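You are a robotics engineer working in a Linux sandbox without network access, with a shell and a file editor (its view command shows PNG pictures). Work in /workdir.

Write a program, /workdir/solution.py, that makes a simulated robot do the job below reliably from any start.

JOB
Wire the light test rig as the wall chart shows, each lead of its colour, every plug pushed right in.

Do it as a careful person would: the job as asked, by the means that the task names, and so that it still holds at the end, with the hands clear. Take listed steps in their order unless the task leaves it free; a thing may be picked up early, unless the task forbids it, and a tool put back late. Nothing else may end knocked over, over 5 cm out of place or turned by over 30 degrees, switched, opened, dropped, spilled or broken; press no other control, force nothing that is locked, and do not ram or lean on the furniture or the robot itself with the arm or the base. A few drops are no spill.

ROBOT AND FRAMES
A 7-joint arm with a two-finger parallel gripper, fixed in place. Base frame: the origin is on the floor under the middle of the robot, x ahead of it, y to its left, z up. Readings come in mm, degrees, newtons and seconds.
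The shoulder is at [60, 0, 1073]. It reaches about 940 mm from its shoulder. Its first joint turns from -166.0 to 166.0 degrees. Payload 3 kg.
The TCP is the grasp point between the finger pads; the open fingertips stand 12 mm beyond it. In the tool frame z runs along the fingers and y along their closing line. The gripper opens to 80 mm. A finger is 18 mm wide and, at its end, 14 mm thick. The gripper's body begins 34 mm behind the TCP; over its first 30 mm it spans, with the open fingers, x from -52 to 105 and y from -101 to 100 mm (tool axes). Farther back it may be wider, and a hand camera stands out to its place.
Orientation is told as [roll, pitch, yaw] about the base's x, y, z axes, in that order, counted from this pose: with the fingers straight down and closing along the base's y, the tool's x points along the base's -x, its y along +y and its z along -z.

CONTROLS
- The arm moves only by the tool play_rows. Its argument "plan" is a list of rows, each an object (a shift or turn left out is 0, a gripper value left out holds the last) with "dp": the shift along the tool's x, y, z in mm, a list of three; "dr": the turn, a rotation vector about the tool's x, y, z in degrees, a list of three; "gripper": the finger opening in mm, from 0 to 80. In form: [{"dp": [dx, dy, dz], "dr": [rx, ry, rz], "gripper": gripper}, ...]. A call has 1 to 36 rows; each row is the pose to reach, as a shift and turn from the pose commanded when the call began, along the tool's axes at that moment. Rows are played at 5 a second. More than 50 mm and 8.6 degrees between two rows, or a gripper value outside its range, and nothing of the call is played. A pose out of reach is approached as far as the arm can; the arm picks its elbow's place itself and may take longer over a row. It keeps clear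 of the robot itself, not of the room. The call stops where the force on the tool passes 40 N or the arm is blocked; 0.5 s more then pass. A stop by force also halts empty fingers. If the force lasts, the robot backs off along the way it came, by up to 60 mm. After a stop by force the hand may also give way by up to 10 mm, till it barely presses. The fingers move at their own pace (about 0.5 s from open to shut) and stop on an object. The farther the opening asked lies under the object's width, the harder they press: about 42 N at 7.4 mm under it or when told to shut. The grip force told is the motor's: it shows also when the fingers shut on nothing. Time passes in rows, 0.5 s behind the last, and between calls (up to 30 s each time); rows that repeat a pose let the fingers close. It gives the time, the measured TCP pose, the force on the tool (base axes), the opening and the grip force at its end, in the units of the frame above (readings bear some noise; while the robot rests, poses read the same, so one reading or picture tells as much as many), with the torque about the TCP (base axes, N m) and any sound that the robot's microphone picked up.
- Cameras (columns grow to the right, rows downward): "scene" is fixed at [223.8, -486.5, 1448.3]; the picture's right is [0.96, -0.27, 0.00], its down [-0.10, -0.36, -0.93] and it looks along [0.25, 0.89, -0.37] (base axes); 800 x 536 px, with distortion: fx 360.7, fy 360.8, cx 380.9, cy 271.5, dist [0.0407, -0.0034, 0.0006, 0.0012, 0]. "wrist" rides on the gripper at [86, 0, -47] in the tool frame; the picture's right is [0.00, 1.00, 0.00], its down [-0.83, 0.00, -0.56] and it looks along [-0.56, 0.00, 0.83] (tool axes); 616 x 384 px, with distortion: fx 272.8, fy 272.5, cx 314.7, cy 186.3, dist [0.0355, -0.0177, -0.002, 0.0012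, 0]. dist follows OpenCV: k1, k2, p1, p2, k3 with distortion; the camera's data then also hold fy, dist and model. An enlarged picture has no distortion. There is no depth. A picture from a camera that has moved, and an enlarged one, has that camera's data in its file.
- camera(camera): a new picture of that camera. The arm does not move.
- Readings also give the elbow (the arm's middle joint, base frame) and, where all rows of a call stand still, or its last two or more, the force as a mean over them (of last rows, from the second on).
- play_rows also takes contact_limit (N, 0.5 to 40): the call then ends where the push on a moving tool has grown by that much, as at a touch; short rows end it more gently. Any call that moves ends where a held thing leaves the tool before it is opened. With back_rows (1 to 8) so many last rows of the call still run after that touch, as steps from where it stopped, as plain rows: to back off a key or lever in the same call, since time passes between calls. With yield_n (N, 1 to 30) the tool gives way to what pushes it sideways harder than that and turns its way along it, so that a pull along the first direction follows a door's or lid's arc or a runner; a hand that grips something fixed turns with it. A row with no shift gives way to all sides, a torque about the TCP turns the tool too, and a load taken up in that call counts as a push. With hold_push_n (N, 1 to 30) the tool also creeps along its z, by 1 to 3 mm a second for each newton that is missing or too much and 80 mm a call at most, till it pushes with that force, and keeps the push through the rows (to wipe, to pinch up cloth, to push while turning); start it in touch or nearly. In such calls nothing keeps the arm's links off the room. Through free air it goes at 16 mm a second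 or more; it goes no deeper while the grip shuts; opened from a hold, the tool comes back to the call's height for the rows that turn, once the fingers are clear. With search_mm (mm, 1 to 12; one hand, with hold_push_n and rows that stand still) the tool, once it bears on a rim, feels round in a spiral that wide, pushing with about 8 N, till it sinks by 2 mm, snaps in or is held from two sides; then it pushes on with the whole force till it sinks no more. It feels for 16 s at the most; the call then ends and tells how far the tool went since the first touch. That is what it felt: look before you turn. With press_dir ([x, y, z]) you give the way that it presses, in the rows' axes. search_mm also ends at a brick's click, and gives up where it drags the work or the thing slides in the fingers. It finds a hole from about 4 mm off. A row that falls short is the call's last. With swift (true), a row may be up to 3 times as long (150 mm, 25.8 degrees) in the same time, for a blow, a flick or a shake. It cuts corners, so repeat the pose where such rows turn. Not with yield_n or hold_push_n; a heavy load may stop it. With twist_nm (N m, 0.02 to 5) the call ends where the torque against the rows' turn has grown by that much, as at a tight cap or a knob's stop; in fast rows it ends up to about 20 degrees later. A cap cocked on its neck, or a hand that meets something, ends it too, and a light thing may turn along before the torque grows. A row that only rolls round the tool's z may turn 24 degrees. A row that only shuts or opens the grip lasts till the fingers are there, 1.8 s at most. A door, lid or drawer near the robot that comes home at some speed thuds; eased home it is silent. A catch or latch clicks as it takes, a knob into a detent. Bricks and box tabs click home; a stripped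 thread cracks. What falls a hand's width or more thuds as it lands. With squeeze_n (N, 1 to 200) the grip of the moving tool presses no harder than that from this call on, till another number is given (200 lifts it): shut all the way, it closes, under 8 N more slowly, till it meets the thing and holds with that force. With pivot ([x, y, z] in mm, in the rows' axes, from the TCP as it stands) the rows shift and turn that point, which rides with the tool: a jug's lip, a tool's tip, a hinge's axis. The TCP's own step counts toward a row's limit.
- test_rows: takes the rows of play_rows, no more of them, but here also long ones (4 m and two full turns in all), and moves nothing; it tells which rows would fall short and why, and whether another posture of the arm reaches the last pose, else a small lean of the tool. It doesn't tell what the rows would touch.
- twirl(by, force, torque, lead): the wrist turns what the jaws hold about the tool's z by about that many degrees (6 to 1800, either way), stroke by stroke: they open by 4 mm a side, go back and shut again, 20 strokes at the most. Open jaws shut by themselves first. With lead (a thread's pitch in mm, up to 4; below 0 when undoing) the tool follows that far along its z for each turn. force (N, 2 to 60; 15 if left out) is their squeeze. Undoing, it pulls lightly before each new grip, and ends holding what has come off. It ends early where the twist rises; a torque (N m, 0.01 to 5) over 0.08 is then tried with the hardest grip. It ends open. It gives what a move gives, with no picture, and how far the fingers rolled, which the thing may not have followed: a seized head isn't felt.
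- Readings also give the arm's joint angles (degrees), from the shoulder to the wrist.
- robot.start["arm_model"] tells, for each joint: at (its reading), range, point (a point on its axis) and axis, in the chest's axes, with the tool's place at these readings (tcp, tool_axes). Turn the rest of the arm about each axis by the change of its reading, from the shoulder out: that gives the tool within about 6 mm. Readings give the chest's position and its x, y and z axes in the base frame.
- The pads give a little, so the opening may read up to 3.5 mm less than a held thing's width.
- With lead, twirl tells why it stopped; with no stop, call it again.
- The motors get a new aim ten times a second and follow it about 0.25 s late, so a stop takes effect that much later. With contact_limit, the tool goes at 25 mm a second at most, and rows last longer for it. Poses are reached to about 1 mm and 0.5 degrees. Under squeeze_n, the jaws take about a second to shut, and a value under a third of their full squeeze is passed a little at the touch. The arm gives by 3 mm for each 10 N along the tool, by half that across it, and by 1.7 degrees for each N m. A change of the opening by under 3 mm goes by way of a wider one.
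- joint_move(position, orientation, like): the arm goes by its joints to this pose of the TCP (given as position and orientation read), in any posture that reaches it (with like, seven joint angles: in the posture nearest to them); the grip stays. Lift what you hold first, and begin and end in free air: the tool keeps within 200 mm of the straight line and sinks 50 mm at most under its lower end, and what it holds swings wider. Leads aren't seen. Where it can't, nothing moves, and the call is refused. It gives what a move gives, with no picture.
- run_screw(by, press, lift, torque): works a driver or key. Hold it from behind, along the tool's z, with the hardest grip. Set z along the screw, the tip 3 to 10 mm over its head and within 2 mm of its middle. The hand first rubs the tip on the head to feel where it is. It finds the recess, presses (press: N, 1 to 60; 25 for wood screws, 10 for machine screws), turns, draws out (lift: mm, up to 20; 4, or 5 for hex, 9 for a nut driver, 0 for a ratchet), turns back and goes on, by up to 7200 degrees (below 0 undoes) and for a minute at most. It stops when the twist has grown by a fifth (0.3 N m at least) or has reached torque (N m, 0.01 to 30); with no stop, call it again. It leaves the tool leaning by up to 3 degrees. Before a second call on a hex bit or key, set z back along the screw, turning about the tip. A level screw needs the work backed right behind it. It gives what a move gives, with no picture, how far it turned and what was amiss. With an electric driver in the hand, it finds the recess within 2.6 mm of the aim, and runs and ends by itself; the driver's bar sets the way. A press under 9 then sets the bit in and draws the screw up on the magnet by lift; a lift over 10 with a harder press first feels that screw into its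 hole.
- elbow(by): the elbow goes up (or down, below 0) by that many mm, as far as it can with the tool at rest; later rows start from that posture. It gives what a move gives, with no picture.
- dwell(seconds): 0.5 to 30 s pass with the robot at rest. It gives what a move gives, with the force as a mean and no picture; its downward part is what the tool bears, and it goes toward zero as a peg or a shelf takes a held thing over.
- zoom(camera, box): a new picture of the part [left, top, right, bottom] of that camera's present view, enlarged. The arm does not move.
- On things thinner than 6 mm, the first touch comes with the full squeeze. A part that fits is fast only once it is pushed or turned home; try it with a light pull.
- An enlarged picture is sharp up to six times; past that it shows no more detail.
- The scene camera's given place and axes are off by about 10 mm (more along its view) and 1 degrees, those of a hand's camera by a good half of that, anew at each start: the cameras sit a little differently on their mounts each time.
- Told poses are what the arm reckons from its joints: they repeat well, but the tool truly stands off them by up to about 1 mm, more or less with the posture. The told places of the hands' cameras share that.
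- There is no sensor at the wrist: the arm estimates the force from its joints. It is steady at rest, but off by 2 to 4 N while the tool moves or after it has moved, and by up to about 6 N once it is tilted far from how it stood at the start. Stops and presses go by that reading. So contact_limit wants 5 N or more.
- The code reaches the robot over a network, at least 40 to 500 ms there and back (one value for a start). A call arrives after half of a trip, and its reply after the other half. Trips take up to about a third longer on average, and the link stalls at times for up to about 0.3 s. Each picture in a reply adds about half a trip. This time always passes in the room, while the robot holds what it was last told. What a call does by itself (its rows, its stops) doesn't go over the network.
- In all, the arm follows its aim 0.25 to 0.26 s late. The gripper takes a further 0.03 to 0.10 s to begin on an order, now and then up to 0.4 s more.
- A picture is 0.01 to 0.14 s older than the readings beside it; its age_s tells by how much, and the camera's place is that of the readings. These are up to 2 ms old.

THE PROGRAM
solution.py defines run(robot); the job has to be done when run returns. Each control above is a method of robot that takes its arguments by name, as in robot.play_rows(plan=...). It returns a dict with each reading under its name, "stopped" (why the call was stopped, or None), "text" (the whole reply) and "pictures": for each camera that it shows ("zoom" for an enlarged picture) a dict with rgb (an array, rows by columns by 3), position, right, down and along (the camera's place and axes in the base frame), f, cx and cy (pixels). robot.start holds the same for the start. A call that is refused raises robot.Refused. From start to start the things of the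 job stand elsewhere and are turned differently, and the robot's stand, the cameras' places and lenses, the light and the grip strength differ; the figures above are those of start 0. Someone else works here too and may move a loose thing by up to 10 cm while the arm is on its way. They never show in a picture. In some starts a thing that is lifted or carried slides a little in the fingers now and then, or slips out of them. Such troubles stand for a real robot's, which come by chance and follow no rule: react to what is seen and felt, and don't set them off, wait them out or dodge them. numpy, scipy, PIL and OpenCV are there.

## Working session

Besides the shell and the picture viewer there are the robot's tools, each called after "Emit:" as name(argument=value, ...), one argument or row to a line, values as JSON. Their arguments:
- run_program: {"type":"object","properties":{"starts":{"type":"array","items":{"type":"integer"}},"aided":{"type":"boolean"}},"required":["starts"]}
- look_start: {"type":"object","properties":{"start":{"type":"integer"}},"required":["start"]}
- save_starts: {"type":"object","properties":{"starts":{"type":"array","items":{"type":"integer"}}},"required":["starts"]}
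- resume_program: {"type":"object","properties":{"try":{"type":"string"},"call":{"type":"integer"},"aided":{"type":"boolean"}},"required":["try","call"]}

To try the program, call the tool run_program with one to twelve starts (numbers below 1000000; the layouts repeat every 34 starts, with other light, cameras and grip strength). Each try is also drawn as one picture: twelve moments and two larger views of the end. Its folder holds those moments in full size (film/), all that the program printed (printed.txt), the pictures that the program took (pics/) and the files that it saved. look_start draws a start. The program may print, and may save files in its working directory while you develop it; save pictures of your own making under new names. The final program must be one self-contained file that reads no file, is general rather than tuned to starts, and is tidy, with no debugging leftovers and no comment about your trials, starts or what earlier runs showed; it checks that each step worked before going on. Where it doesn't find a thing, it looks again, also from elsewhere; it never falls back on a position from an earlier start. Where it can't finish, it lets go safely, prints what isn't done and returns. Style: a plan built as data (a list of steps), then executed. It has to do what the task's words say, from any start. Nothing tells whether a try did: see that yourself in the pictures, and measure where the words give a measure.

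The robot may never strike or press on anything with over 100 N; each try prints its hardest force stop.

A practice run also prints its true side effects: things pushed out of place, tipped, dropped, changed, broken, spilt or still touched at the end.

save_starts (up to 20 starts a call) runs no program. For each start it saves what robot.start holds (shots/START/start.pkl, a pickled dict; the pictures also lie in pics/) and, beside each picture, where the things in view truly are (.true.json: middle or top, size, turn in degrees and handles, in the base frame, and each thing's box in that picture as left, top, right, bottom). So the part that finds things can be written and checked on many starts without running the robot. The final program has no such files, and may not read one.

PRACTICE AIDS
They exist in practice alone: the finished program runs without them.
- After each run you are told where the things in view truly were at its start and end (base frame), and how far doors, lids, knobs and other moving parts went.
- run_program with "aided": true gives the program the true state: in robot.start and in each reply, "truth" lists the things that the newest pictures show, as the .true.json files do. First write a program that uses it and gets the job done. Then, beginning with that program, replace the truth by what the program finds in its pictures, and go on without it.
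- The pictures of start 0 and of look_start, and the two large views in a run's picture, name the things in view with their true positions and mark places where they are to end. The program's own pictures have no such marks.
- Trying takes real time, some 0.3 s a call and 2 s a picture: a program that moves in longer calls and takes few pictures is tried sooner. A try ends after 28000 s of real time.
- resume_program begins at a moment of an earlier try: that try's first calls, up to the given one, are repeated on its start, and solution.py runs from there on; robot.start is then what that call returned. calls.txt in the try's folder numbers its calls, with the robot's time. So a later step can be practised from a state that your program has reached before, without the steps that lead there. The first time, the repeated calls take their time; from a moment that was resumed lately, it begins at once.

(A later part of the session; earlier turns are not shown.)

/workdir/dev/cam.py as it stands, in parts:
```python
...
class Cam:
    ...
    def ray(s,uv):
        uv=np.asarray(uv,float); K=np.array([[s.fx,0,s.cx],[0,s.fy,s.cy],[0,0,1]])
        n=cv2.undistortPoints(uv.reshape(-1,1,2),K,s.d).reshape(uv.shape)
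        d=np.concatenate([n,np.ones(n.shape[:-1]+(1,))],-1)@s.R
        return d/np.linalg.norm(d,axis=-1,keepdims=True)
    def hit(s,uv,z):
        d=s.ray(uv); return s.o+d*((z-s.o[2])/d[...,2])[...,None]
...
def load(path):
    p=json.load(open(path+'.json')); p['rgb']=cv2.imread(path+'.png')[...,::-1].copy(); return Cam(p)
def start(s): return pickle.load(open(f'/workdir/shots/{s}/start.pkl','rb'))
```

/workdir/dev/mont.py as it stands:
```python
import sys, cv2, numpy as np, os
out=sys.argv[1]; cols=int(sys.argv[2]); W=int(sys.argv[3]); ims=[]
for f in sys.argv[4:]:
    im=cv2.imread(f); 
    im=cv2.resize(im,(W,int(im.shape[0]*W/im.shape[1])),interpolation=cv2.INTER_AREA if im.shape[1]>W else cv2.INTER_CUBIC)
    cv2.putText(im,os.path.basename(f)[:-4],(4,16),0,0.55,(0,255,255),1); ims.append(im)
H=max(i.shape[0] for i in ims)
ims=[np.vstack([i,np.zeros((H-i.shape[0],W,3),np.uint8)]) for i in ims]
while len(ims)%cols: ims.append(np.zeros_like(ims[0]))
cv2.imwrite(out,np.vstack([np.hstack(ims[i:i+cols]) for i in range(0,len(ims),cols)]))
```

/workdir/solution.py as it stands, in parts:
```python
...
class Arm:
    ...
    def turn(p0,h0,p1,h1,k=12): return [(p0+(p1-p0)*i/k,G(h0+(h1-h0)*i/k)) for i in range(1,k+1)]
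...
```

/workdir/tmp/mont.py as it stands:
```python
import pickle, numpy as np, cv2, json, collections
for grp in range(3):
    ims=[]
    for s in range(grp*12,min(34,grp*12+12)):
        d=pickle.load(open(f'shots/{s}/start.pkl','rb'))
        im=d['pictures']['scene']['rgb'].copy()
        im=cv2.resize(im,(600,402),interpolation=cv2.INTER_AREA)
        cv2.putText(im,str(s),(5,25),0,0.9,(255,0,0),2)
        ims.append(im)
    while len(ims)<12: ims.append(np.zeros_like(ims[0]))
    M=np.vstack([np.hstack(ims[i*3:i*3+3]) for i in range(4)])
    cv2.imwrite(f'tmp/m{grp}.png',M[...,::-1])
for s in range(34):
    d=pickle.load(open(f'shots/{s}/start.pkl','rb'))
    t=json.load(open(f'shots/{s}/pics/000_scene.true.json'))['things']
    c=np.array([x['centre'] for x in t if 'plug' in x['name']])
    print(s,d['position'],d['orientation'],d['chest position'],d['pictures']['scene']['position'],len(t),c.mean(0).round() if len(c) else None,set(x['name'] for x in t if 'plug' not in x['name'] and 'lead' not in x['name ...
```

Emit:
run_program(
  starts=[4],
  aided=true,
)

```text
start 4: the program ran to its end; ended at 41 s after 35 calls; force stops 0; side effects: none; picture: runs/005_start4/film.png
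truly, at the start (base frame, mm): black test lead middle [226.0, 580.0, 743.0]; black barrel plug middle [134.0, 543.0, 747.0], turned 127.0 degrees; black barrel plug middle [165.0, 501.0, 747.0], turned 127.0 degrees; black test lead middle [342.0, 533.0, 743.0]; black barrel plug middle [255.0, 486.0, 747.0], turned 134.0 degrees; black barrel plug middle [291.0, 448.0, 747.0], turned 134.0 degrees; green test lead middle [555.0, 392.0, 743.0]; green barrel plug middle [442.0, 357.0, 747.0], turned 141.0 degrees; green barrel plug middle [482.0, 325.0, 747.0], turned 141.0 degrees; blue test lead middle [674.0, 245.0, 743.0]; blue barrel plug middle [558.0, 212.0, 747.0], turned 118.0 degrees; blue barrel plug middle [582.0, 166.0, 747.0], turned 118.0 degrees; red test lead middle [416.0, 416.0, 743.0]; red barrel plug middle [333.0, 328.0, 747.0], turned 149.0 degrees; red barrel plug middle [377.0, 302.0, 747.0], turned 149.0 degrees
truly, at the end (base frame, mm): black test lead middle [226.0, 580.0, 743.0]; black barrel plug middle [134.0, 543.0, 747.0], turned 127.0 degrees; black barrel plug middle [165.0, 501.0, 747.0], turned 127.0 degrees; black test lead middle [342.0, 533.0, 743.0]; black barrel plug middle [255.0, 486.0, 747.0], turned 134.0 degrees; black barrel plug middle [291.0, 448.0, 747.0], turned 134.0 degrees; green test lead middle [555.0, 392.0, 742.0]; green barrel plug middle [441.0, 357.0, 747.0], turned 141.0 degrees; green barrel plug middle [478.0, 336.0, 748.0], turned 131.0 degrees; blue test lead middle [674.0, 245.0, 743.0]; blue barrel plug middle [558.0, 212.0, 747.0], turned 118.0 degrees; blue barrel plug middle [582.0, 166.0, 747.0], turned 118.0 degrees; red test lead middle [451.0, 376.0, 755.0]; red barrel plug middle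 [336.0, 325.0, 747.0], turned 111.0 degrees; red barrel plug middle [521.0, 492.0, 782.0], turned -45.0 degrees
anged by as much as was asked; the commanded pose now lies on the row's line, as far along as the tool got [('stopped in row 8', "the force on the tool changed by as much as was asked; the commanded pose now lies on the row's line, as far along as the tool got")]
    {'name': 'red barrel plug', 'centre': [336.0, 325.0, 747.0], 'size': [14.0, 14.0, 48.0], 'yaw': 111.0, 'tilt': 90, 'foot_top_z': [740.0, 754.0]}
    {'name': 'red barrel plug', 'centre': [514.0, 486.0, 781.0], 'size': [14.0, 14.0, 48.0], 'yaw': -45.0, 'tilt': 92, 'foot_top_z': [773.0, 789.0]}
clock: 36.3
position: [518.3, 489.2, 789.4]
orientation: [0.0, -13.0, 45.0]
ft_force: [-0.4, -0.1, -0.2]
mean force: [-5.53, -6.43, 2.41]
wrist_torque: [-0.16, -0.05, 0.21]
gripper_width: 12.6
grip_force: 43.9
joint angles: [80.5, 48.9, -33.9, 104.3, 51.4, 28.1, -30.8]
elbow: [152.0, 272.0, 1229.0]
joints allow a turn about the tool's z of: [160.0, -250.0]
the tool went since the first touch: [5.1, 4.8, 0.9]
chest position: [0.1, 0.2, 1073.1]
chest axes: [[1.0, 0.0, 0.0], [0.0, 1.0, 0.0], [0.0, 0.0, 1.0]]
heard: snap
stopped in row 10: it sank and bears again, or is held from two sides; the commanded pose is now the measured one
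    {'name': 'red barrel plug', 'centre': [336.0, 325.0, 747.0], 'size': [14.0, 14.0, 48.0], 'yaw': 111.0, 'tilt': 90, 'foot_top_z': [740.0, 754.0]}
    {'name': 'red barrel plug', 'centre': [521.0, 492.0, 782.0], 'size': [14.0, 14.0, 48.0], 'yaw': -45.0, 'tilt': 90, 'foot_top_z': [775.0, 789.0]}
open [518.3, 489.2, 789.4] [0.0, -13.0, 45.0] [80.5, 48.9, -33.9, 104.3, 51.4, 28.1, -30.7] [0.3, 0.0, 0.0] 25.5 0.0 None [('mean force', [0.11, 0.04, 0.13])]
up [504.5, 474.9, 848.4] [0.0, -13.1, 45.0] [85.4, 39.7, -38.8, 111.6, 46.2, 29.8, -28.1] [-0.4, 1.1, -0.6] 25.5 0.0 None []
    {'name': 'red barrel plug', 'centre': [336.0, 325.0, 747.0], 'size': [14.0, 14.0, 48.0], 'yaw': 111.0, 'tilt': 90, 'foot_top_z': [740.0, 754.0]}
    {'name': 'red barrel plug', 'centre': [521.0, 492.0, 782.0], 'size': [14.0, 14.0, 48.0], 'yaw': -45.0, 'tilt': 90, 'foot_top_z': [775.0, 789.0]}
up [479.6, 451.8, 860.1] [-0.1, 9.9, 44.9] [85.5, 42.3, -44.2, 101.9, 33.0, 60.7, -18.1] [2.0, 0.3, -0.1] 79.7 0.1 None []
    {'name': 'red barrel plug', 'centre': [336.0, 325.0, 747.0], 'size': [14.0, 14.0, 48.0], 'yaw': 111.0, 'tilt': 90, 'foot_top_z': [740.0, 754.0]}
    {'name': 'red barrel plug', 'centre': [521.0, 492.0, 782.0], 'size': [14.0, 14.0, 48.0], 'yaw': -45.0, 'tilt': 90, 'foot_top_z': [775.0, 789.0]}
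```

```bash
cd /workdir; cut -c1-220 runs/005_start4/printed.txt | head -40; cd runs/005_start4/pics; python3 ../../../dev/mont.py /workdir/tmp/a.png 4 480 $(ls *.png | tail -n +3)
```

```text
above [378.9, 305.3, 834.7] [-0.2, -14.9, -120.6] [63.8, 15.0, -18.4, 138.3, 1.9, 42.1, -195.6] [2.0, 0.5, -0.4] 34.0 0.0 None []
down [378.6, 305.4, 769.9] [-0.2, -15.0, -120.8] [63.4, 25.3, -16.9, 136.6, 7.5, 34.1, -198.9] [1.9, 0.3, -0.3] 34.0 0.1 None []
down [378.9, 305.2, 754.7] [-0.1, -14.9, -120.9] [62.3, 27.7, -15.7, 136.1, 8.3, 32.1, -199.3] [2.0, 0.3, 0.5] 34.0 0.1 None []
shut [378.9, 305.2, 754.6] [-0.1, -14.9, -120.9] [62.3, 27.7, -15.7, 136.1, 8.3, 32.1, -199.3] [1.7, 0.5, 0.2] 12.6 43.6 None [('mean force', [1.89, 0.32, 0.5])]
lift [378.7, 305.0, 799.5] [-0.1, -14.9, -120.9] [63.2, 20.3, -17.3, 137.8, 4.5, 37.4, -196.9] [1.5, 0.8, 0.2] 12.6 44.4 None []
    {'name': 'red barrel plug', 'centre': [333.0, 328.0, 747.0], 'size': [14.0, 14.0, 48.0], 'yaw': 149.0, 'tilt': 90, 'foot_top_z': [740.0, 754.0]}
    {'name': 'red barrel plug', 'centre': [377.0, 302.0, 792.0], 'size': [14.0, 14.0, 48.0], 'yaw': 149.0, 'tilt': 90, 'foot_top_z': [785.0, 799.0]}
turn [388.7, 325.9, 799.7] [-0.1, -15.2, -169.4] [61.8, 22.5, -17.7, 133.9, 24.1, 40.0, -166.6] [1.2, -0.2, 0.2] 12.6 43.8 None []
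    {'name': 'red barrel plug', 'centre': [333.0, 329.0, 747.0], 'size': [14.0, 14.0, 48.0], 'yaw': 149.0, 'tilt': 90, 'foot_top_z': [740.0, 754.0]}
    {'name': 'red barrel plug', 'centre': [385.0, 325.0, 792.0], 'size': [14.0, 14.0, 48.0], 'yaw': 101.0, 'tilt': 90, 'foot_top_z': [785.0, 800.0]}
turn [397.7, 346.8, 799.7] [0.0, -15.1, 142.1] [63.4, 22.8, -18.1, 134.9, 43.7, 32.6, -134.8] [0.6, 0.2, -0.9] 12.6 44.2 None []
    {'name': 'red barrel plug', 'centre': [335.0, 327.0, 747.0], 'size': [14.0, 14.0, 48.0], 'yaw': 126.0, 'tilt': 90, 'foot_top_z': [740.0, 754.0]}
    {'name': 'red barrel plug', 'centre': [395.0, 349.0, 793.0], 'size': [14.0, 14.0, 48.0], 'yaw': 52.0, 'tilt': 90, 'foot_top_z': [785.0, 800.0]}
turn [406.7, 367.3, 800.3] [0.1, -15.0, 93.6] [70.1, 24.3, -19.5, 135.6, 62.4, 20.0, -99.7] [1.2, 0.8, 0.0] 12.6 44.1 None []
    {'name': 'red barrel plug', 'centre': [336.0, 325.0, 747.0], 'size': [14.0, 14.0, 48.0], 'yaw': 109.0, 'tilt': 90, 'foot_top_z': [740.0, 755.0]}
    {'name': 'red barrel plug', 'centre': [406.0, 371.0, 793.0], 'size': [14.0, 14.0, 48.0], 'yaw': 4.0, 'tilt': 90, 'foot_top_z': [786.0, 800.0]}
turn [415.6, 387.8, 799.8] [0.0, -15.0, 45.1] [84.4, 30.1, -28.0, 133.6, 64.6, 10.5, -46.7] [0.8, -0.3, -0.7] 12.6 44.0 None []
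    {'name': 'red barrel plug', 'centre': [336.0, 326.0, 747.0], 'size': [14.0, 14.0, 48.0], 'yaw': 111.0, 'tilt': 90, 'foot_top_z': [740.0, 754.0]}
    {'name': 'red barrel plug', 'centre': [418.0, 390.0, 793.0], 'size': [14.0, 14.0, 48.0], 'yaw': -45.0, 'tilt': 90, 'foot_top_z': [785.0, 800.0]}
pre [491.6, 463.0, 787.0] [0.1, -14.9, 44.6] [82.2, 44.4, -32.2, 113.0, 56.7, 21.5, -36.3] [-0.4, 0.7, -0.8] 12.6 44.0 None []
    {'name': 'red barrel plug', 'centre': [336.0, 325.0, 747.0], 'size': [14.0, 14.0, 48.0], 'yaw': 111.0, 'tilt': 90, 'foot_top_z': [740.0, 754.0]}
    {'name': 'red barrel plug', 'centre': [494.0, 466.0, 780.0], 'size': [14.0, 14.0, 48.0], 'yaw': -45.0, 'tilt': 90, 'foot_top_z': [772.0, 787.0]}
STOP clock: 32.2
position: [511.8, 483.0, 788.4]
orientation: [0.0, -15.0, 44.6]
ft_force: [-0.3, -2.1, 2.4]
wrist_torque: [0.12, 0.01, 0.17]
gripper_width: 12.6
grip_force: 43.9
joint angles: [80.8, 47.6, -32.8, 107.1, 54.3, 24.3, -33.3]
elbow: [149.2, 268.9, 1235.2]
joints allow a turn about the tool's z of: [160.0, -250.0]
chest position: [-0.0, 0.1, 1073.1]
chest axes: [[1.0, 0.0, 0.0001], [0.0, 1.0, 0.0001], [-0.0001, -0.0001, 1.0]]
stopped in row 8: the force on the tool changed by as much as was asked; the commanded pose now lies on the row's line, as far along as the tool got
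touch [511.8, 483.0, 788.4] [0.0, -15.0, 44.6] [80.8, 47.6, -32.8, 107.1, 54.3, 24.3, -33.3] [-0.3, -2.1, 2.4] 12.6 43.9 stopped in row 8: the force on the tool changed by as much as was asked; the commanded pose now lie
    {'name': 'red barrel plug', 'centre': [336.0, 325.0, 747.0], 'size': [14.0, 14.0, 48.0], 'yaw': 111.0, 'tilt': 90, 'foot_top_z': [740.0, 754.0]}
    {'name': 'red barrel plug', 'centre': [514.0, 486.0, 781.0], 'size': [14.0, 14.0, 48.0], 'yaw': -45.0, 'tilt': 92, 'foot_top_z': [773.0, 789.0]}
clock: 36.3
position: [518.3, 489.2, 789.4]
```

View /workdir/tmp/a.png

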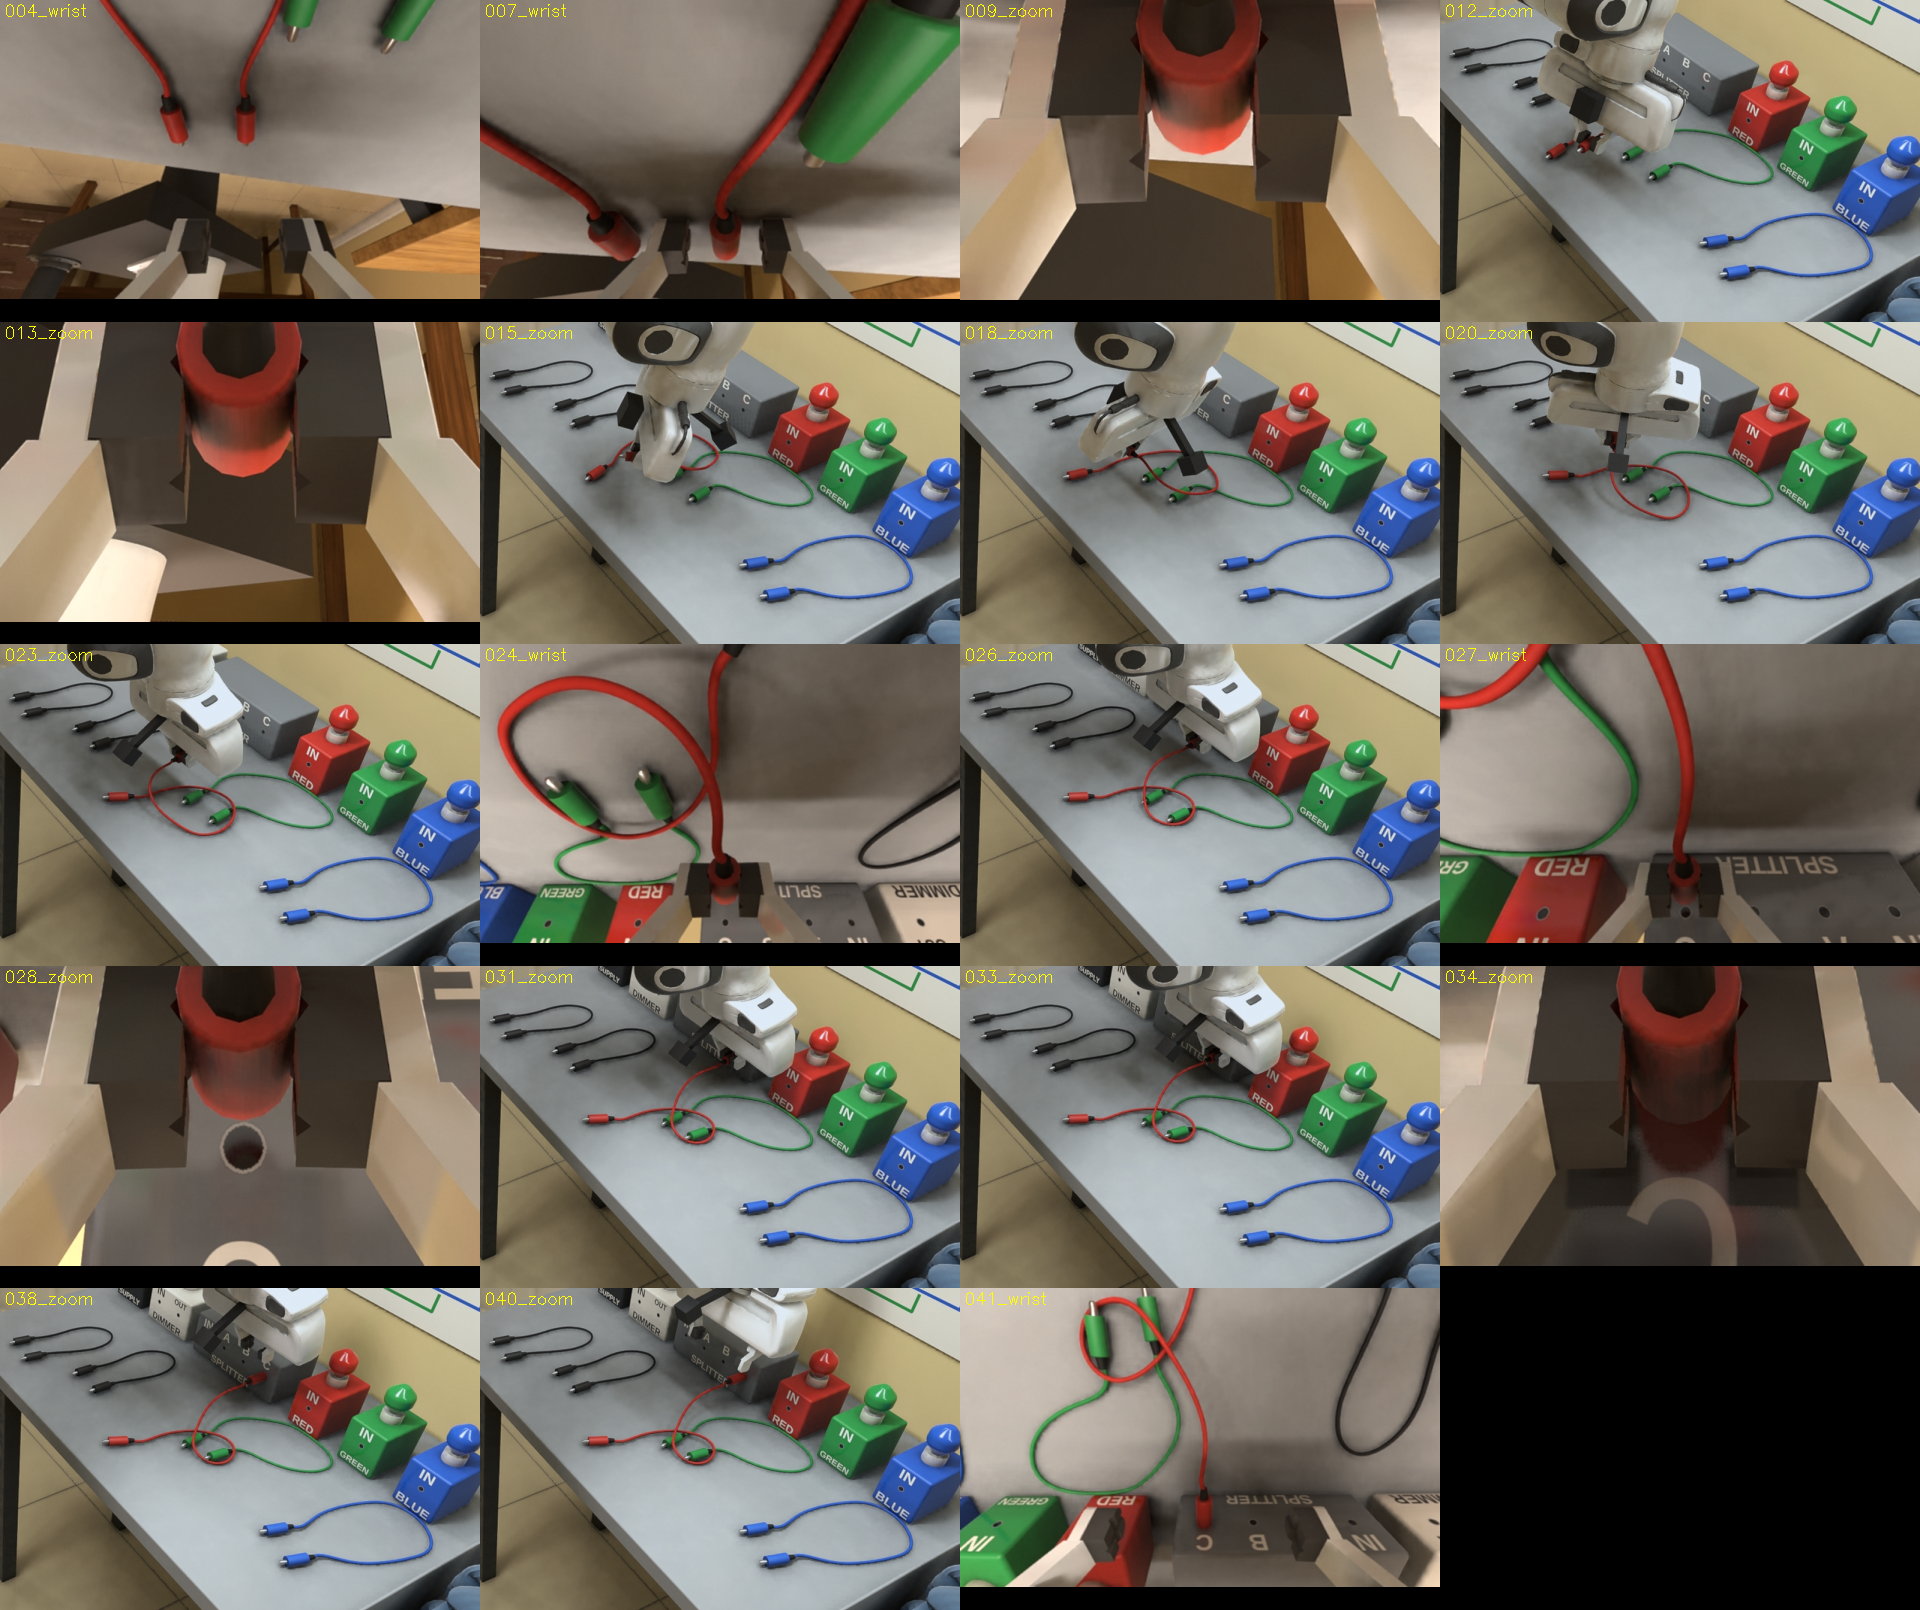

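```bash
cd /workdir; cat > tmp/rigstat.py <<'E'
import sys; sys.path.insert(0,'dev')
from cam import *
from scipy.optimize import minimize
import itertools
np.set_printoptions(suppress=True,linewidth=200)
Z=np.array([0,0,1.])
def hv(h): return np.array([np.cos(np.radians(h)),np.sin(np.radians(h)),0])
def tints(rgb):
    f=rgb.astype(np.float32); return np.stack([(f[...,i]-np.maximum(f[...,i-1],f[...,i-2]))/(f[...,i]+15) for i in range(3)],-1)
LS=[92,187,282]
def hyps(c):
    T=tints(cv2.GaussianBlur(c.rgb,(0,0),1)); B=[]
    for i,th in enumerate((.5,.25,.3)):
        m=cv2.morphologyEx((T[...,i]>th).astype(np.uint8),cv2.MORPH_OPEN,np.ones((5,5),np.uint8))
        n,l,st,ce=cv2.connectedComponentsWithStats(m); L=[]
        for j in range(1,n):
            if c.ray(ce[j])[2]>-.1: continue
            P=c.hit(ce[j],800); A=st[j,4]*(((P-c.o)@c.R[2])/c.fx)**2
            if 1500<A<25000: L.append(P)
        B.append(L)
    for r,g,b in itertools.product(*B):
        if abs(np.linalg.norm(r-b)-190)<50 and np.linalg.norm((r+b)/2-g)<30:
            h=np.degrees(np.arctan2(*(b-r)[1::-1]))+90; O=(r+g+b)/3-hv(h)*40-hv(h-90)*187
            yield np.array([O[0],O[1],h])
pts=[];cls=[]
for i,s in enumerate(LS):
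    for ds,dn,z in itertools.product((-22,0,22),(6,40,74),(8,35,68)): pts.append((s+ds,dn,z)); cls.append(i)
    pts.append((s,40,115)); cls.append(i)
pts=np.array(pts,float); cls=np.array(cls)
def world(x,p): return np.array([x[0],x[1],740])+p[...,:1]*hv(x[2]-90)+p[...,1:2]*hv(x[2])+p[...,2:]*Z
out={}
for s in range(34):
    st=start(s); T=json.load(open(f'shots/{s}/pics/000_scene.true.json'))['things']
    for k in ('scene','wrist'):
        c=Cam(st['pictures'][k]); H=list(hyps(c))
        print(s,k,[h.round() for h in H])
E
python3 tmp/rigstat.py
```

```text
0 scene [array([ 737., 1157.,   46.]), array([447., 453.,  44.])]
0 wrist [array([399., 504.,  44.])]
1 scene [array([1213.,  382.,    3.]), array([735.,  68.,  -3.])]
1 wrist []
2 scene [array([1032.,  677.,   45.]), array([439., 513.,  41.])]
2 wrist [array([451., 508.,  38.])]
3 scene [array([ 867., 1371.,   42.]), array([513., 372.,  42.])]
3 wrist [array([510., 433.,  44.])]
4 scene [array([ 765., 1281.,   45.]), array([516., 494.,  44.])]
4 wrist [array([530., 513.,  41.])]
5 scene [array([541., 488.,  51.]), array([542., 525.,  38.])]
5 wrist [array([477., 508.,  43.])]
6 scene [array([1395.,  418.,   -1.]), array([748.,  82.,  -2.])]
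6 wrist []
7 scene [array([ 857., 1292.,   44.]), array([511., 514.,  43.])]
7 wrist [array([495., 578.,  42.])]
8 scene [array([ 872., 1803.,   50.]), array([ 775., 1446.,   49.]), array([489., 411.,  44.])]
8 wrist [array([469., 534.,  44.])]
9 scene [array([477., 526.,  38.])]
9 wrist [array([433., 489.,  46.])]
10 scene [array([537., 558.,  38.])]
10 wrist [array([447., 564.,  38.])]
11 scene [array([ 674., 1272.,   44.]), array([463., 505.,  44.])]
11 wrist [array([493., 540.,  45.])]
12 scene [array([465., 502.,  43.])]
12 wrist [array([388., 510.,  44.])]
13 scene [array([1081., 1769.,   42.]), array([526., 491.,  44.])]
13 wrist []
14 scene [array([540., 505.,  38.])]
14 wrist []
15 scene [array([ 571., 1635.,   46.]), array([371., 515.,  44.])]
15 wrist [array([384., 575.,  41.])]
16 scene [array([ 637., 1178.,   44.]), array([446., 400.,  43.])]
16 wrist [array([430., 428.,  43.])]
17 scene [array([467., 583.,  38.])]
17 wrist [array([454., 577.,  41.])]
18 scene [array([536., 439.,  42.])]
18 wrist [array([490., 431.,  43.])]
19 scene [array([576., 434.,  37.])]
19 wrist []
20 scene [array([437., 468.,  36.])]
20 wrist [array([381., 478.,  43.])]
21 scene [array([584., 521.,  39.])]
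21 wrist [array([555., 543.,  38.])]
22 scene [array([442., 576.,  41.])]
22 wrist [array([393., 563.,  44.])]
23 scene [array([ 838., 1527.,   46.]), array([ 754., 1320.,   47.]), array([449., 536.,  45.])]
23 wrist [array([453., 568.,  44.])]
24 scene [array([582., 494.,  39.])]
24 wrist [array([530., 511.,  36.])]
25 scene [array([ 630., 1446.,   44.]), array([432., 581.,  43.])]
25 wrist [array([405., 580.,  44.])]
26 scene [array([571., 595.,  30.])]
26 wrist [array([560., 551.,  40.])]
27 scene [array([ 711., 1331.,   44.]), array([483., 521.,  42.])]
27 wrist [array([485., 524.,  45.])]
28 scene [array([525., 458.,  45.]), array([837., 594.,  46.])]
28 wrist [array([492., 465.,  45.])]
29 scene [array([869., 814.,  46.]), array([778., 791.,  46.]), array([473., 582.,  45.])]
29 wrist []
30 scene [array([534., 497.,  44.])]
30 wrist [array([543., 524.,  38.])]
31 scene [array([524., 521.,  44.])]
31 wrist []
32 scene [array([ 822., 1637.,   43.]), array([480., 479.,  46.])]
32 wrist [array([502., 480.,  49.]), array([596., 571.,  19.])]
33 scene [array([1735.,  749.,   -0.]), array([742.,  76.,  -2.])]
33 wrist [array([737., 121.,   1.])]
```

```bash
mkdir -p /workdir/src; cd /workdir/src; cat > 00_head.py <<'E'
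"""Wire the light test rig as its wall chart shows.

Lengths are in mm and angles in degrees. The rig frame has s along the row of boxes (to the
right), n toward the wall (0 at the boxes' fronts) and z up from the bench. A heading is the way
that a plug's tip, or the hand camera's view, points when seen from above.
"""
import itertools
from dataclasses import dataclass, field

import cv2
import numpy as np
from scipy import ndimage, optimize, sparse
from scipy.sparse.csgraph import dijkstra
from scipy.spatial.transform import Rotation

UP = np.array([0.0, 0.0, 1.0])
COLOURS = ("red", "green", "blue", "black")

# The rig's build: places of the sockets along s, and the spans of its boxes.
SOCKETS = {"supply OUT": -340.0, "dimmer IN": -256.0, "dimmer OUT": -204.0, "splitter IN": -132.0,
           "splitter A": -88.0, "splitter B": -44.0, "splitter C": 0.0,
           "red IN": 92.0, "green IN": 187.0, "blue IN": 282.0}
SOCKET_Z = 42.0
BOX_DEPTH, BOX_HEIGHT = 80.0, 76.0
USUAL_BENCH_HEIGHT = 740.0


class Trouble(Exception):
    """A step did not work."""


def bearing(heading):
    return np.array([np.cos(np.radians(heading)), np.sin(np.radians(heading)), 0.0])


def heading_of(vector):
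    return float(np.degrees(np.arctan2(vector[1], vector[0])))


def wrap(angle):
    return (angle + 180.0) % 360.0 - 180.0


def unit(vector):
    return vector / np.linalg.norm(vector, axis=-1, keepdims=True)


def disc(radius):
    reach = int(np.ceil(radius))
    y, x = np.mgrid[-reach:reach + 1, -reach:reach + 1]
    return (np.hypot(x, y) <= radius).astype(np.uint8)


def corners(low, high):
    return np.array(list(itertools.product(*zip(low, high))), float)


@dataclass
class Frame:
    """An upright frame: s to the right of its heading, n along it, z up."""
    origin: np.ndarray
    heading: float

    @property
    def axes(self):
        return np.array([bearing(self.heading - 90), bearing(self.heading), UP])

    def world(self, s, n, z):
        return self.origin + np.stack(np.broadcast_arrays(s, n, z), -1) @ self.axes

    def local(self, points):
        return (np.asarray(points) - self.origin) @ self.axes.T


E
cat > 10_arm.py <<'E'
# ---------------------------------------------------------------- the arm

TOOL_DOWN = np.diag([-1.0, 1.0, -1.0])


@dataclass
class Pose:
    """A pose of the hand. With a lean above 0 the fingers point ahead and the camera is low.

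    The heading is not wrapped, so that the difference of two poses tells which way to turn.
    """
    place: np.ndarray
    heading: float
    lean: float = 0.0

    @property
    def axes(self):
        return Rotation.from_euler("ZY", [self.heading, -self.lean], degrees=True).as_matrix() @ TOOL_DOWN

    def shifted(self, by):
        return Pose(self.place + by, self.heading, self.lean)

    def toward(self, other, step=40.0, turn=7.0):
        """The poses on the straight way to another one."""
        shift, swing, tilt = other.place - self.place, other.heading - self.heading, other.lean - self.lean
        count = int(np.ceil(max(np.linalg.norm(shift) / step, np.hypot(swing, tilt) / turn, 1)))
        return [Pose(self.place + shift * t, self.heading + swing * t, self.lean + tilt * t)
                for t in np.arange(1, count + 1) / count]


class Arm:
    """Moves the hand through poses and keeps the newest readings."""

    def __init__(self, robot):
        self.robot = robot
        model = robot.start["arm_model"]
        self.shoulder = np.array(robot.start["chest position"]) + model["point"][0]
        self.joint_range = np.array(model["range"])
        self.take(robot.start)

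    def take(self, reply):
        self.reply = reply
        self.joints = np.array(reply["joint angles"], float)
        self.width = float(reply["gripper_width"])
        self.force = np.array(reply.get("mean force", reply["ft_force"]), float)
        self.axes = Rotation.from_euler("xyz", reply["orientation"], degrees=True).as_matrix() @ TOOL_DOWN
        place, ahead = np.array(reply["position"], float), heading_of(self.axes[:, 1]) - 90
        wound = self.azimuth(place) - self.joints[4] * np.cos(np.radians(self.joints[5])) - self.joints[6]
        lean = np.degrees(np.arctan2(self.axes[:, 2] @ bearing(ahead), -self.axes[2, 2]))
        self.pose = Pose(place, wound + wrap(ahead - wound), float(lean))
        return reply

    def azimuth(self, place):
        return heading_of(place - self.shoulder)

    def rows(self, poses):
        return [{"dp": (self.axes.T @ (pose.place - self.pose.place)).tolist(),
                 "dr": Rotation.from_matrix(self.axes.T @ pose.axes).as_rotvec(degrees=True).tolist()}
                for pose in poses]

    def play(self, rows, **options):
        return self.take(self.robot.play_rows(plan=rows, **options))

    def move(self, *waypoints, opening=None, step=40.0, turn=7.0, **options):
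        """Go through the waypoints and settle; tells whether the last one was reached."""
        poses = []
        for before, after in zip((self.pose,) + waypoints, waypoints):
            poses += before.toward(after, step, turn)
        while poses:
            swing = np.cumsum(np.abs(np.diff([self.pose.heading] + [pose.heading for pose in poses])))
            count = min(34, int(np.sum(swing < 165)))
            part, poses = poses[:count], poses[count:]
            rows = self.rows(part if poses else part + part[-1:] * 2)
            if opening is not None:
                rows[0]["gripper"] = opening
            stopped = self.play(rows, **options)["stopped"]
            if stopped or np.linalg.norm(self.pose.place - part[-1].place) > 4 \
                    or abs(self.pose.heading - part[-1].heading) > 2.5:
                return False
        return True

    def go(self, *waypoints, **options):
        if not self.move(*waypoints, **options):
            raise Trouble("the hand did not get where it was sent")

    def grip(self, opening):
        self.play([{"gripper": opening}] * 4)
        return self.width

    def raise_elbow(self):
        """Bring an elbow that has swung aside back over the arm."""
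        aside = (np.array(self.reply["elbow"]) - self.shoulder) @ bearing(self.azimuth(self.pose.place) + 90)
        if abs(aside) > 70:
            self.take(self.robot.elbow(by=200))


E
cat > 20_view.py <<'E'
# ---------------------------------------------------------------- pictures

class View:
    """A picture with its camera. `mount` corrects the camera's told place and axes."""

    def __init__(self, picture, mount=None, hand=None):
        self.rgb, self.hand = np.asarray(picture["rgb"]), hand
        self.told_place = np.array(picture["position"], float)
        self.told_axes = Rotation.from_matrix([picture["right"], picture["down"], picture["along"]]).as_matrix()
        self.focal = np.array([picture["f"], picture.get("fy", picture["f"])], float)
        self.centre = np.array([picture["cx"], picture["cy"]], float)
        self.distortion = np.array(picture.get("dist", np.zeros(5)), float)
        self.correct(np.zeros(6) if mount is None else mount)

    def correct(self, mount):
        self.place = self.told_place + mount[:3] @ self.told_axes
        self.axes = Rotation.from_rotvec(mount[3:], degrees=True).as_matrix() @ self.told_axes

    def pixel(self, points):
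        seen = (np.asarray(points, float) - self.place) @ self.axes.T
        x, y = np.moveaxis(np.clip(seen[..., :2] / np.maximum(seen[..., 2:], 1.0), -1.8, 1.8), -1, 0)
        k1, k2, p1, p2, k3 = self.distortion
        r = x * x + y * y
        gain = 1 + r * (k1 + r * (k2 + r * k3))
        bent = np.stack([x * gain + 2 * p1 * x * y + p2 * (r + 2 * x * x),
                         y * gain + 2 * p2 * x * y + p1 * (r + 2 * y * y)], -1)
        return bent * self.focal + self.centre

    def ray(self, pixels):
        bent = (np.asarray(pixels, float) - self.centre) / self.focal
        flat = cv2.undistortPoints(bent.reshape(-1, 1, 2), np.eye(3), self.distortion).reshape(bent.shape)
        return unit(np.concatenate([flat, np.ones_like(flat[..., :1])], -1) @ self.axes)

    def at_height(self, pixels, height):
        ray = self.ray(pixels)
        return self.place + ray * ((height - self.place[2]) / ray[..., 2:])

    def sample(self, points, image=None):
        """The picture's values at a 2-D grid of points."""
        pixels = self.pixel(points).astype(np.float32)
        return cv2.remap(self.rgb if image is None else image, pixels[..., 0], pixels[..., 1], cv2.INTER_LINEAR)

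    def outline(self, *solids):
        """A mask of the pixels that convex solids, given by their corners, cover."""
        mask = np.zeros(self.rgb.shape[:2], np.uint8)
        for solid in solids:
            cv2.fillConvexPoly(mask, cv2.convexHull(np.round(self.pixel(solid)).astype(np.int32)), 1)
        return mask

    def unhidden(self):
        """A mask of the pixels that the fingers leave free."""
        place, axes, width = self.hand
        finger = np.vstack([corners((-12, width / 2 - 3, -6), (12, width / 2 + 18, 16)),
                            corners((-13, width / 2 - 3, -45), (13, width / 2 + 32, -30))])
        mask = 1 - self.outline(*(place + finger * (1, side, 1) @ axes.T for side in (1, -1)))
        mask[[0, 1, -2, -1]] = mask[:, [0, 1, -2, -1]] = 0
        return mask


class Eye:
    """The hand camera."""

    def __init__(self, arm):
        self.arm, self.mount = arm, np.zeros(6)
        self.lens = arm.robot.start["pictures"]["wrist"]
        view = View(self.lens)
        self.seat = arm.axes.T @ (view.place - arm.pose.place), view.axes @ arm.axes

    def view_of(self, picture):
        return View(picture, self.mount, (self.arm.pose.place, self.arm.axes, self.arm.width))

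    def look(self):
        return self.view_of(self.arm.robot.camera(camera="wrist")["pictures"]["wrist"])

    def zoom(self, points):
        """An enlarged picture of the part of the view that holds the points."""
        right, down, along = self.seat[1] @ self.arm.axes.T
        place = self.arm.pose.place + self.arm.axes @ self.seat[0]
        now = self.view_of({**self.lens, "position": place, "right": right, "down": down, "along": along})
        size, pixels = np.array(now.rgb.shape[1::-1]), now.pixel(points)
        span = size * np.clip(np.max(np.ptp(pixels, axis=0) / size), 1 / 6, 1)
        low = np.clip((pixels.min(0) + pixels.max(0) - span) / 2, 0, size - span)
        box = [int(value) for value in (*low, *(low + span))]
        return self.view_of(self.arm.robot.zoom(camera="wrist", box=box)["pictures"]["zoom"])

    def pose_for(self, place, heading, tilt):
        """The hand's pose that puts the camera there, looking `tilt` ahead of straight down."""
        along = self.seat[1][2]
        pose = Pose(place, heading, tilt - np.degrees(np.arctan2(-along[0], along[2])))
        return pose.shifted(-pose.axes @ self.seat[0])


def tints(rgb):
    """How purely red, green and blue each pixel is."""
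    rgb = rgb.astype(np.float32)
    return np.stack([(rgb[..., i] - np.maximum(rgb[..., i - 1], rgb[..., i - 2])) / (rgb[..., i] + 15)
                     for i in range(3)], -1)


E
cat > 30_rig.py <<'E'
# ---------------------------------------------------------------- finding the rig

def rig_guesses(view, shoulder):
    """Rig frames that would explain a row of a red, a green and a blue lamp, best first."""
    tint, lamps = tints(cv2.GaussianBlur(view.rgb, (0, 0), 1)), []
    for i, least in enumerate((0.5, 0.25, 0.3)):
        mask = cv2.morphologyEx((tint[..., i] > least).astype(np.uint8), cv2.MORPH_OPEN, disc(2.9))
        _, _, stats, middles = cv2.connectedComponentsWithStats(mask)
        places = view.at_height(middles, USUAL_BENCH_HEIGHT + 60)
        depths = (places - view.place) @ view.axes[2]
        areas = stats[:, cv2.CC_STAT_AREA] * (depths / view.focal[0]) ** 2
        lamps.append(places[1:][((depths > 0) & (areas > 1500) & (areas < 25000))[1:]])
    guesses = []
    for red, green, blue in itertools.product(*lamps):
        misfit = abs(np.linalg.norm(blue - red) - (SOCKETS["blue IN"] - SOCKETS["red IN"])) \
            + 2 * np.linalg.norm((red + blue) / 2 - green)
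        middle = Frame((red + green + blue) / 3, heading_of(blue - red) + 90)
        rig = Frame(middle.world(-SOCKETS["green IN"], -BOX_DEPTH / 2, -60), middle.heading)
        s, n, _ = rig.local(shoulder)
        if misfit < 90 and abs(s) < 400 and -900 < n < -450:
            guesses.append((misfit + abs(s) / 10 + abs(n) / 10, rig))
    return [rig for _, rig in sorted(guesses, key=lambda guess: guess[0])]


def socket_marks(view, rig, slack):
    """The pixels of the sockets that show as dark discs within `slack` of their due places."""
    scale, free, marks = 0.4, view.unhidden(), {}
    span = np.arange(-slack - 10, slack + 10 + scale / 2, scale)
    across, up = np.meshgrid(span, span)
    ring = disc(7.5 / scale) - np.pad(disc(5.9 / scale), 4)
    for name, s in SOCKETS.items():
        points = rig.world(s + across, 0, SOCKET_Z + up)
        shade = view.sample(points, view.rgb.max(2).astype(np.float32))
        smooth = cv2.GaussianBlur(shade, (0, 0), 1 / scale)
        around = cv2.erode(smooth, ring)
        contrast = (around - smooth) / (around + 10)
        contrast[(cv2.erode(view.sample(points, free), disc(8 / scale)) == 0) | (np.hypot(across, up) > slack)] = 0
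        best = np.unravel_index(np.argmax(contrast), contrast.shape)
        if contrast[best] > 0.2:
            near = np.hypot(across - across[best], up - up[best]) < 5
            dark = np.clip((0.7 * around[best] + 0.3 * smooth[best]) - shade, 0, 0.4 * (around - smooth)[best]) * near
            if 15 < np.sum(dark / dark.max()) * scale ** 2 < 60:
                marks[name] = view.pixel(np.tensordot(dark, points, 2) / dark.sum())
    return marks


def adjust(sightings, rig, mount, height_doubt):
    """Fit the rig's frame, its sockets' places and the camera's mount to all socket sightings."""
    names, built = list(SOCKETS), np.array(list(SOCKETS.values()))

    def unpack(x):
        return Frame(rig.origin + x[6:9], rig.heading + x[9]), built + x[10:]

    def misfit(x):
        frame, places = unpack(x)
        terms = [x[:3] / 20, x[3:6] / 2, [x[8] / height_doubt], [x[9] / 30], x[10:] / 2]
        for view, marks in sightings:
            view.correct(x[:6])
            for name, pixel in marks.items():
                point = frame.world(places[names.index(name)], 0, SOCKET_Z)
                terms.append((view.pixel(point) - pixel) / view.focal * np.linalg.norm(point - view.place))
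        return np.concatenate(terms)

    fit = optimize.least_squares(misfit, np.r_[mount, np.zeros(4 + len(names))], loss="soft_l1", f_scale=0.7)
    frame, places = unpack(fit.x)
    return frame, dict(zip(names, places)), fit.x[:6], float(np.sqrt(np.mean(misfit(fit.x)[8 + len(names):] ** 2)))


E
cat > ../dev/ex4.py <<'E'
def run(robot):
    arm=Arm(robot); eye=Eye(arm)
    g=rig_guesses(View(robot.start['pictures']['scene']),arm.shoulder)+rig_guesses(View(robot.start['pictures']['wrist']),arm.shoulder)
    rig=g[0]; print(rig)
    def pr(t): print(t,arm.pose.place,round(arm.pose.heading),arm.joints,arm.reply['elbow'])
    arm.go(eye.pose_for(rig.world(187,-230,340),rig.heading,40)); pr('a')
    v=eye.look(); rig=rig_guesses(v,arm.shoulder)[0]; print(rig)
    S=[]
    for k,(s,n,z,h,t,slack) in enumerate([(140,-170,215,0,44,22),(-130,-170,215,0,44,14),(-330,-150,215,-40,42,6),(-100,-150,225,-40,25,6),(170,-150,225,40,25,6),(-60,-150,215,40,42,6)]):
        arm.go(eye.pose_for(rig.world(s,n,z),rig.heading+h,t)); pr(k)
        v=eye.look(); m=socket_marks(v,rig,slack); S.append((v,m))
        rig,so,eye.mount,rms=adjust(S,Frame(np.r_[rig.origin[:2],740],rig.heading),eye.mount,5)
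        print(list(m),rig,eye.mount.round(2),rms)
    print({k:round(float(v),1) for k,v in so.items()})
    r2,so,m2,rms=adjust(S,Frame(np.r_[rig.origin[:2],740],rig.heading),eye.mount,.1); print(r2,m2.round(2),rms)
    rig=r2; eye.mount=m2
    views=[]
    for s in (-220,0,240):
        arm.go(eye.pose_for(rig.world(s,-190,320),rig.heading,8)); pr('s'); views.append(eye.look())
    arm.go(eye.pose_for(rig.world(330,-230,330),rig.heading-40,20)); pr('s'); views.append(eye.look())
    arm.go(eye.pose_for(rig.world(-20,-130,300),rig.heading,55)); pr('c'); views.append(eye.look())
    pickle.dump(dict(rig=(rig.origin,rig.heading),mount=eye.mount,so=so,views=[v.__dict__ for v in views],sight=[(v.__dict__,m) for v,m in S]),open('data.pkl','wb'))
E
cd ..; (cat src/*.py; echo "import pickle"; cat dev/ex4.py) > solution.py
```

```text
(no output)
```

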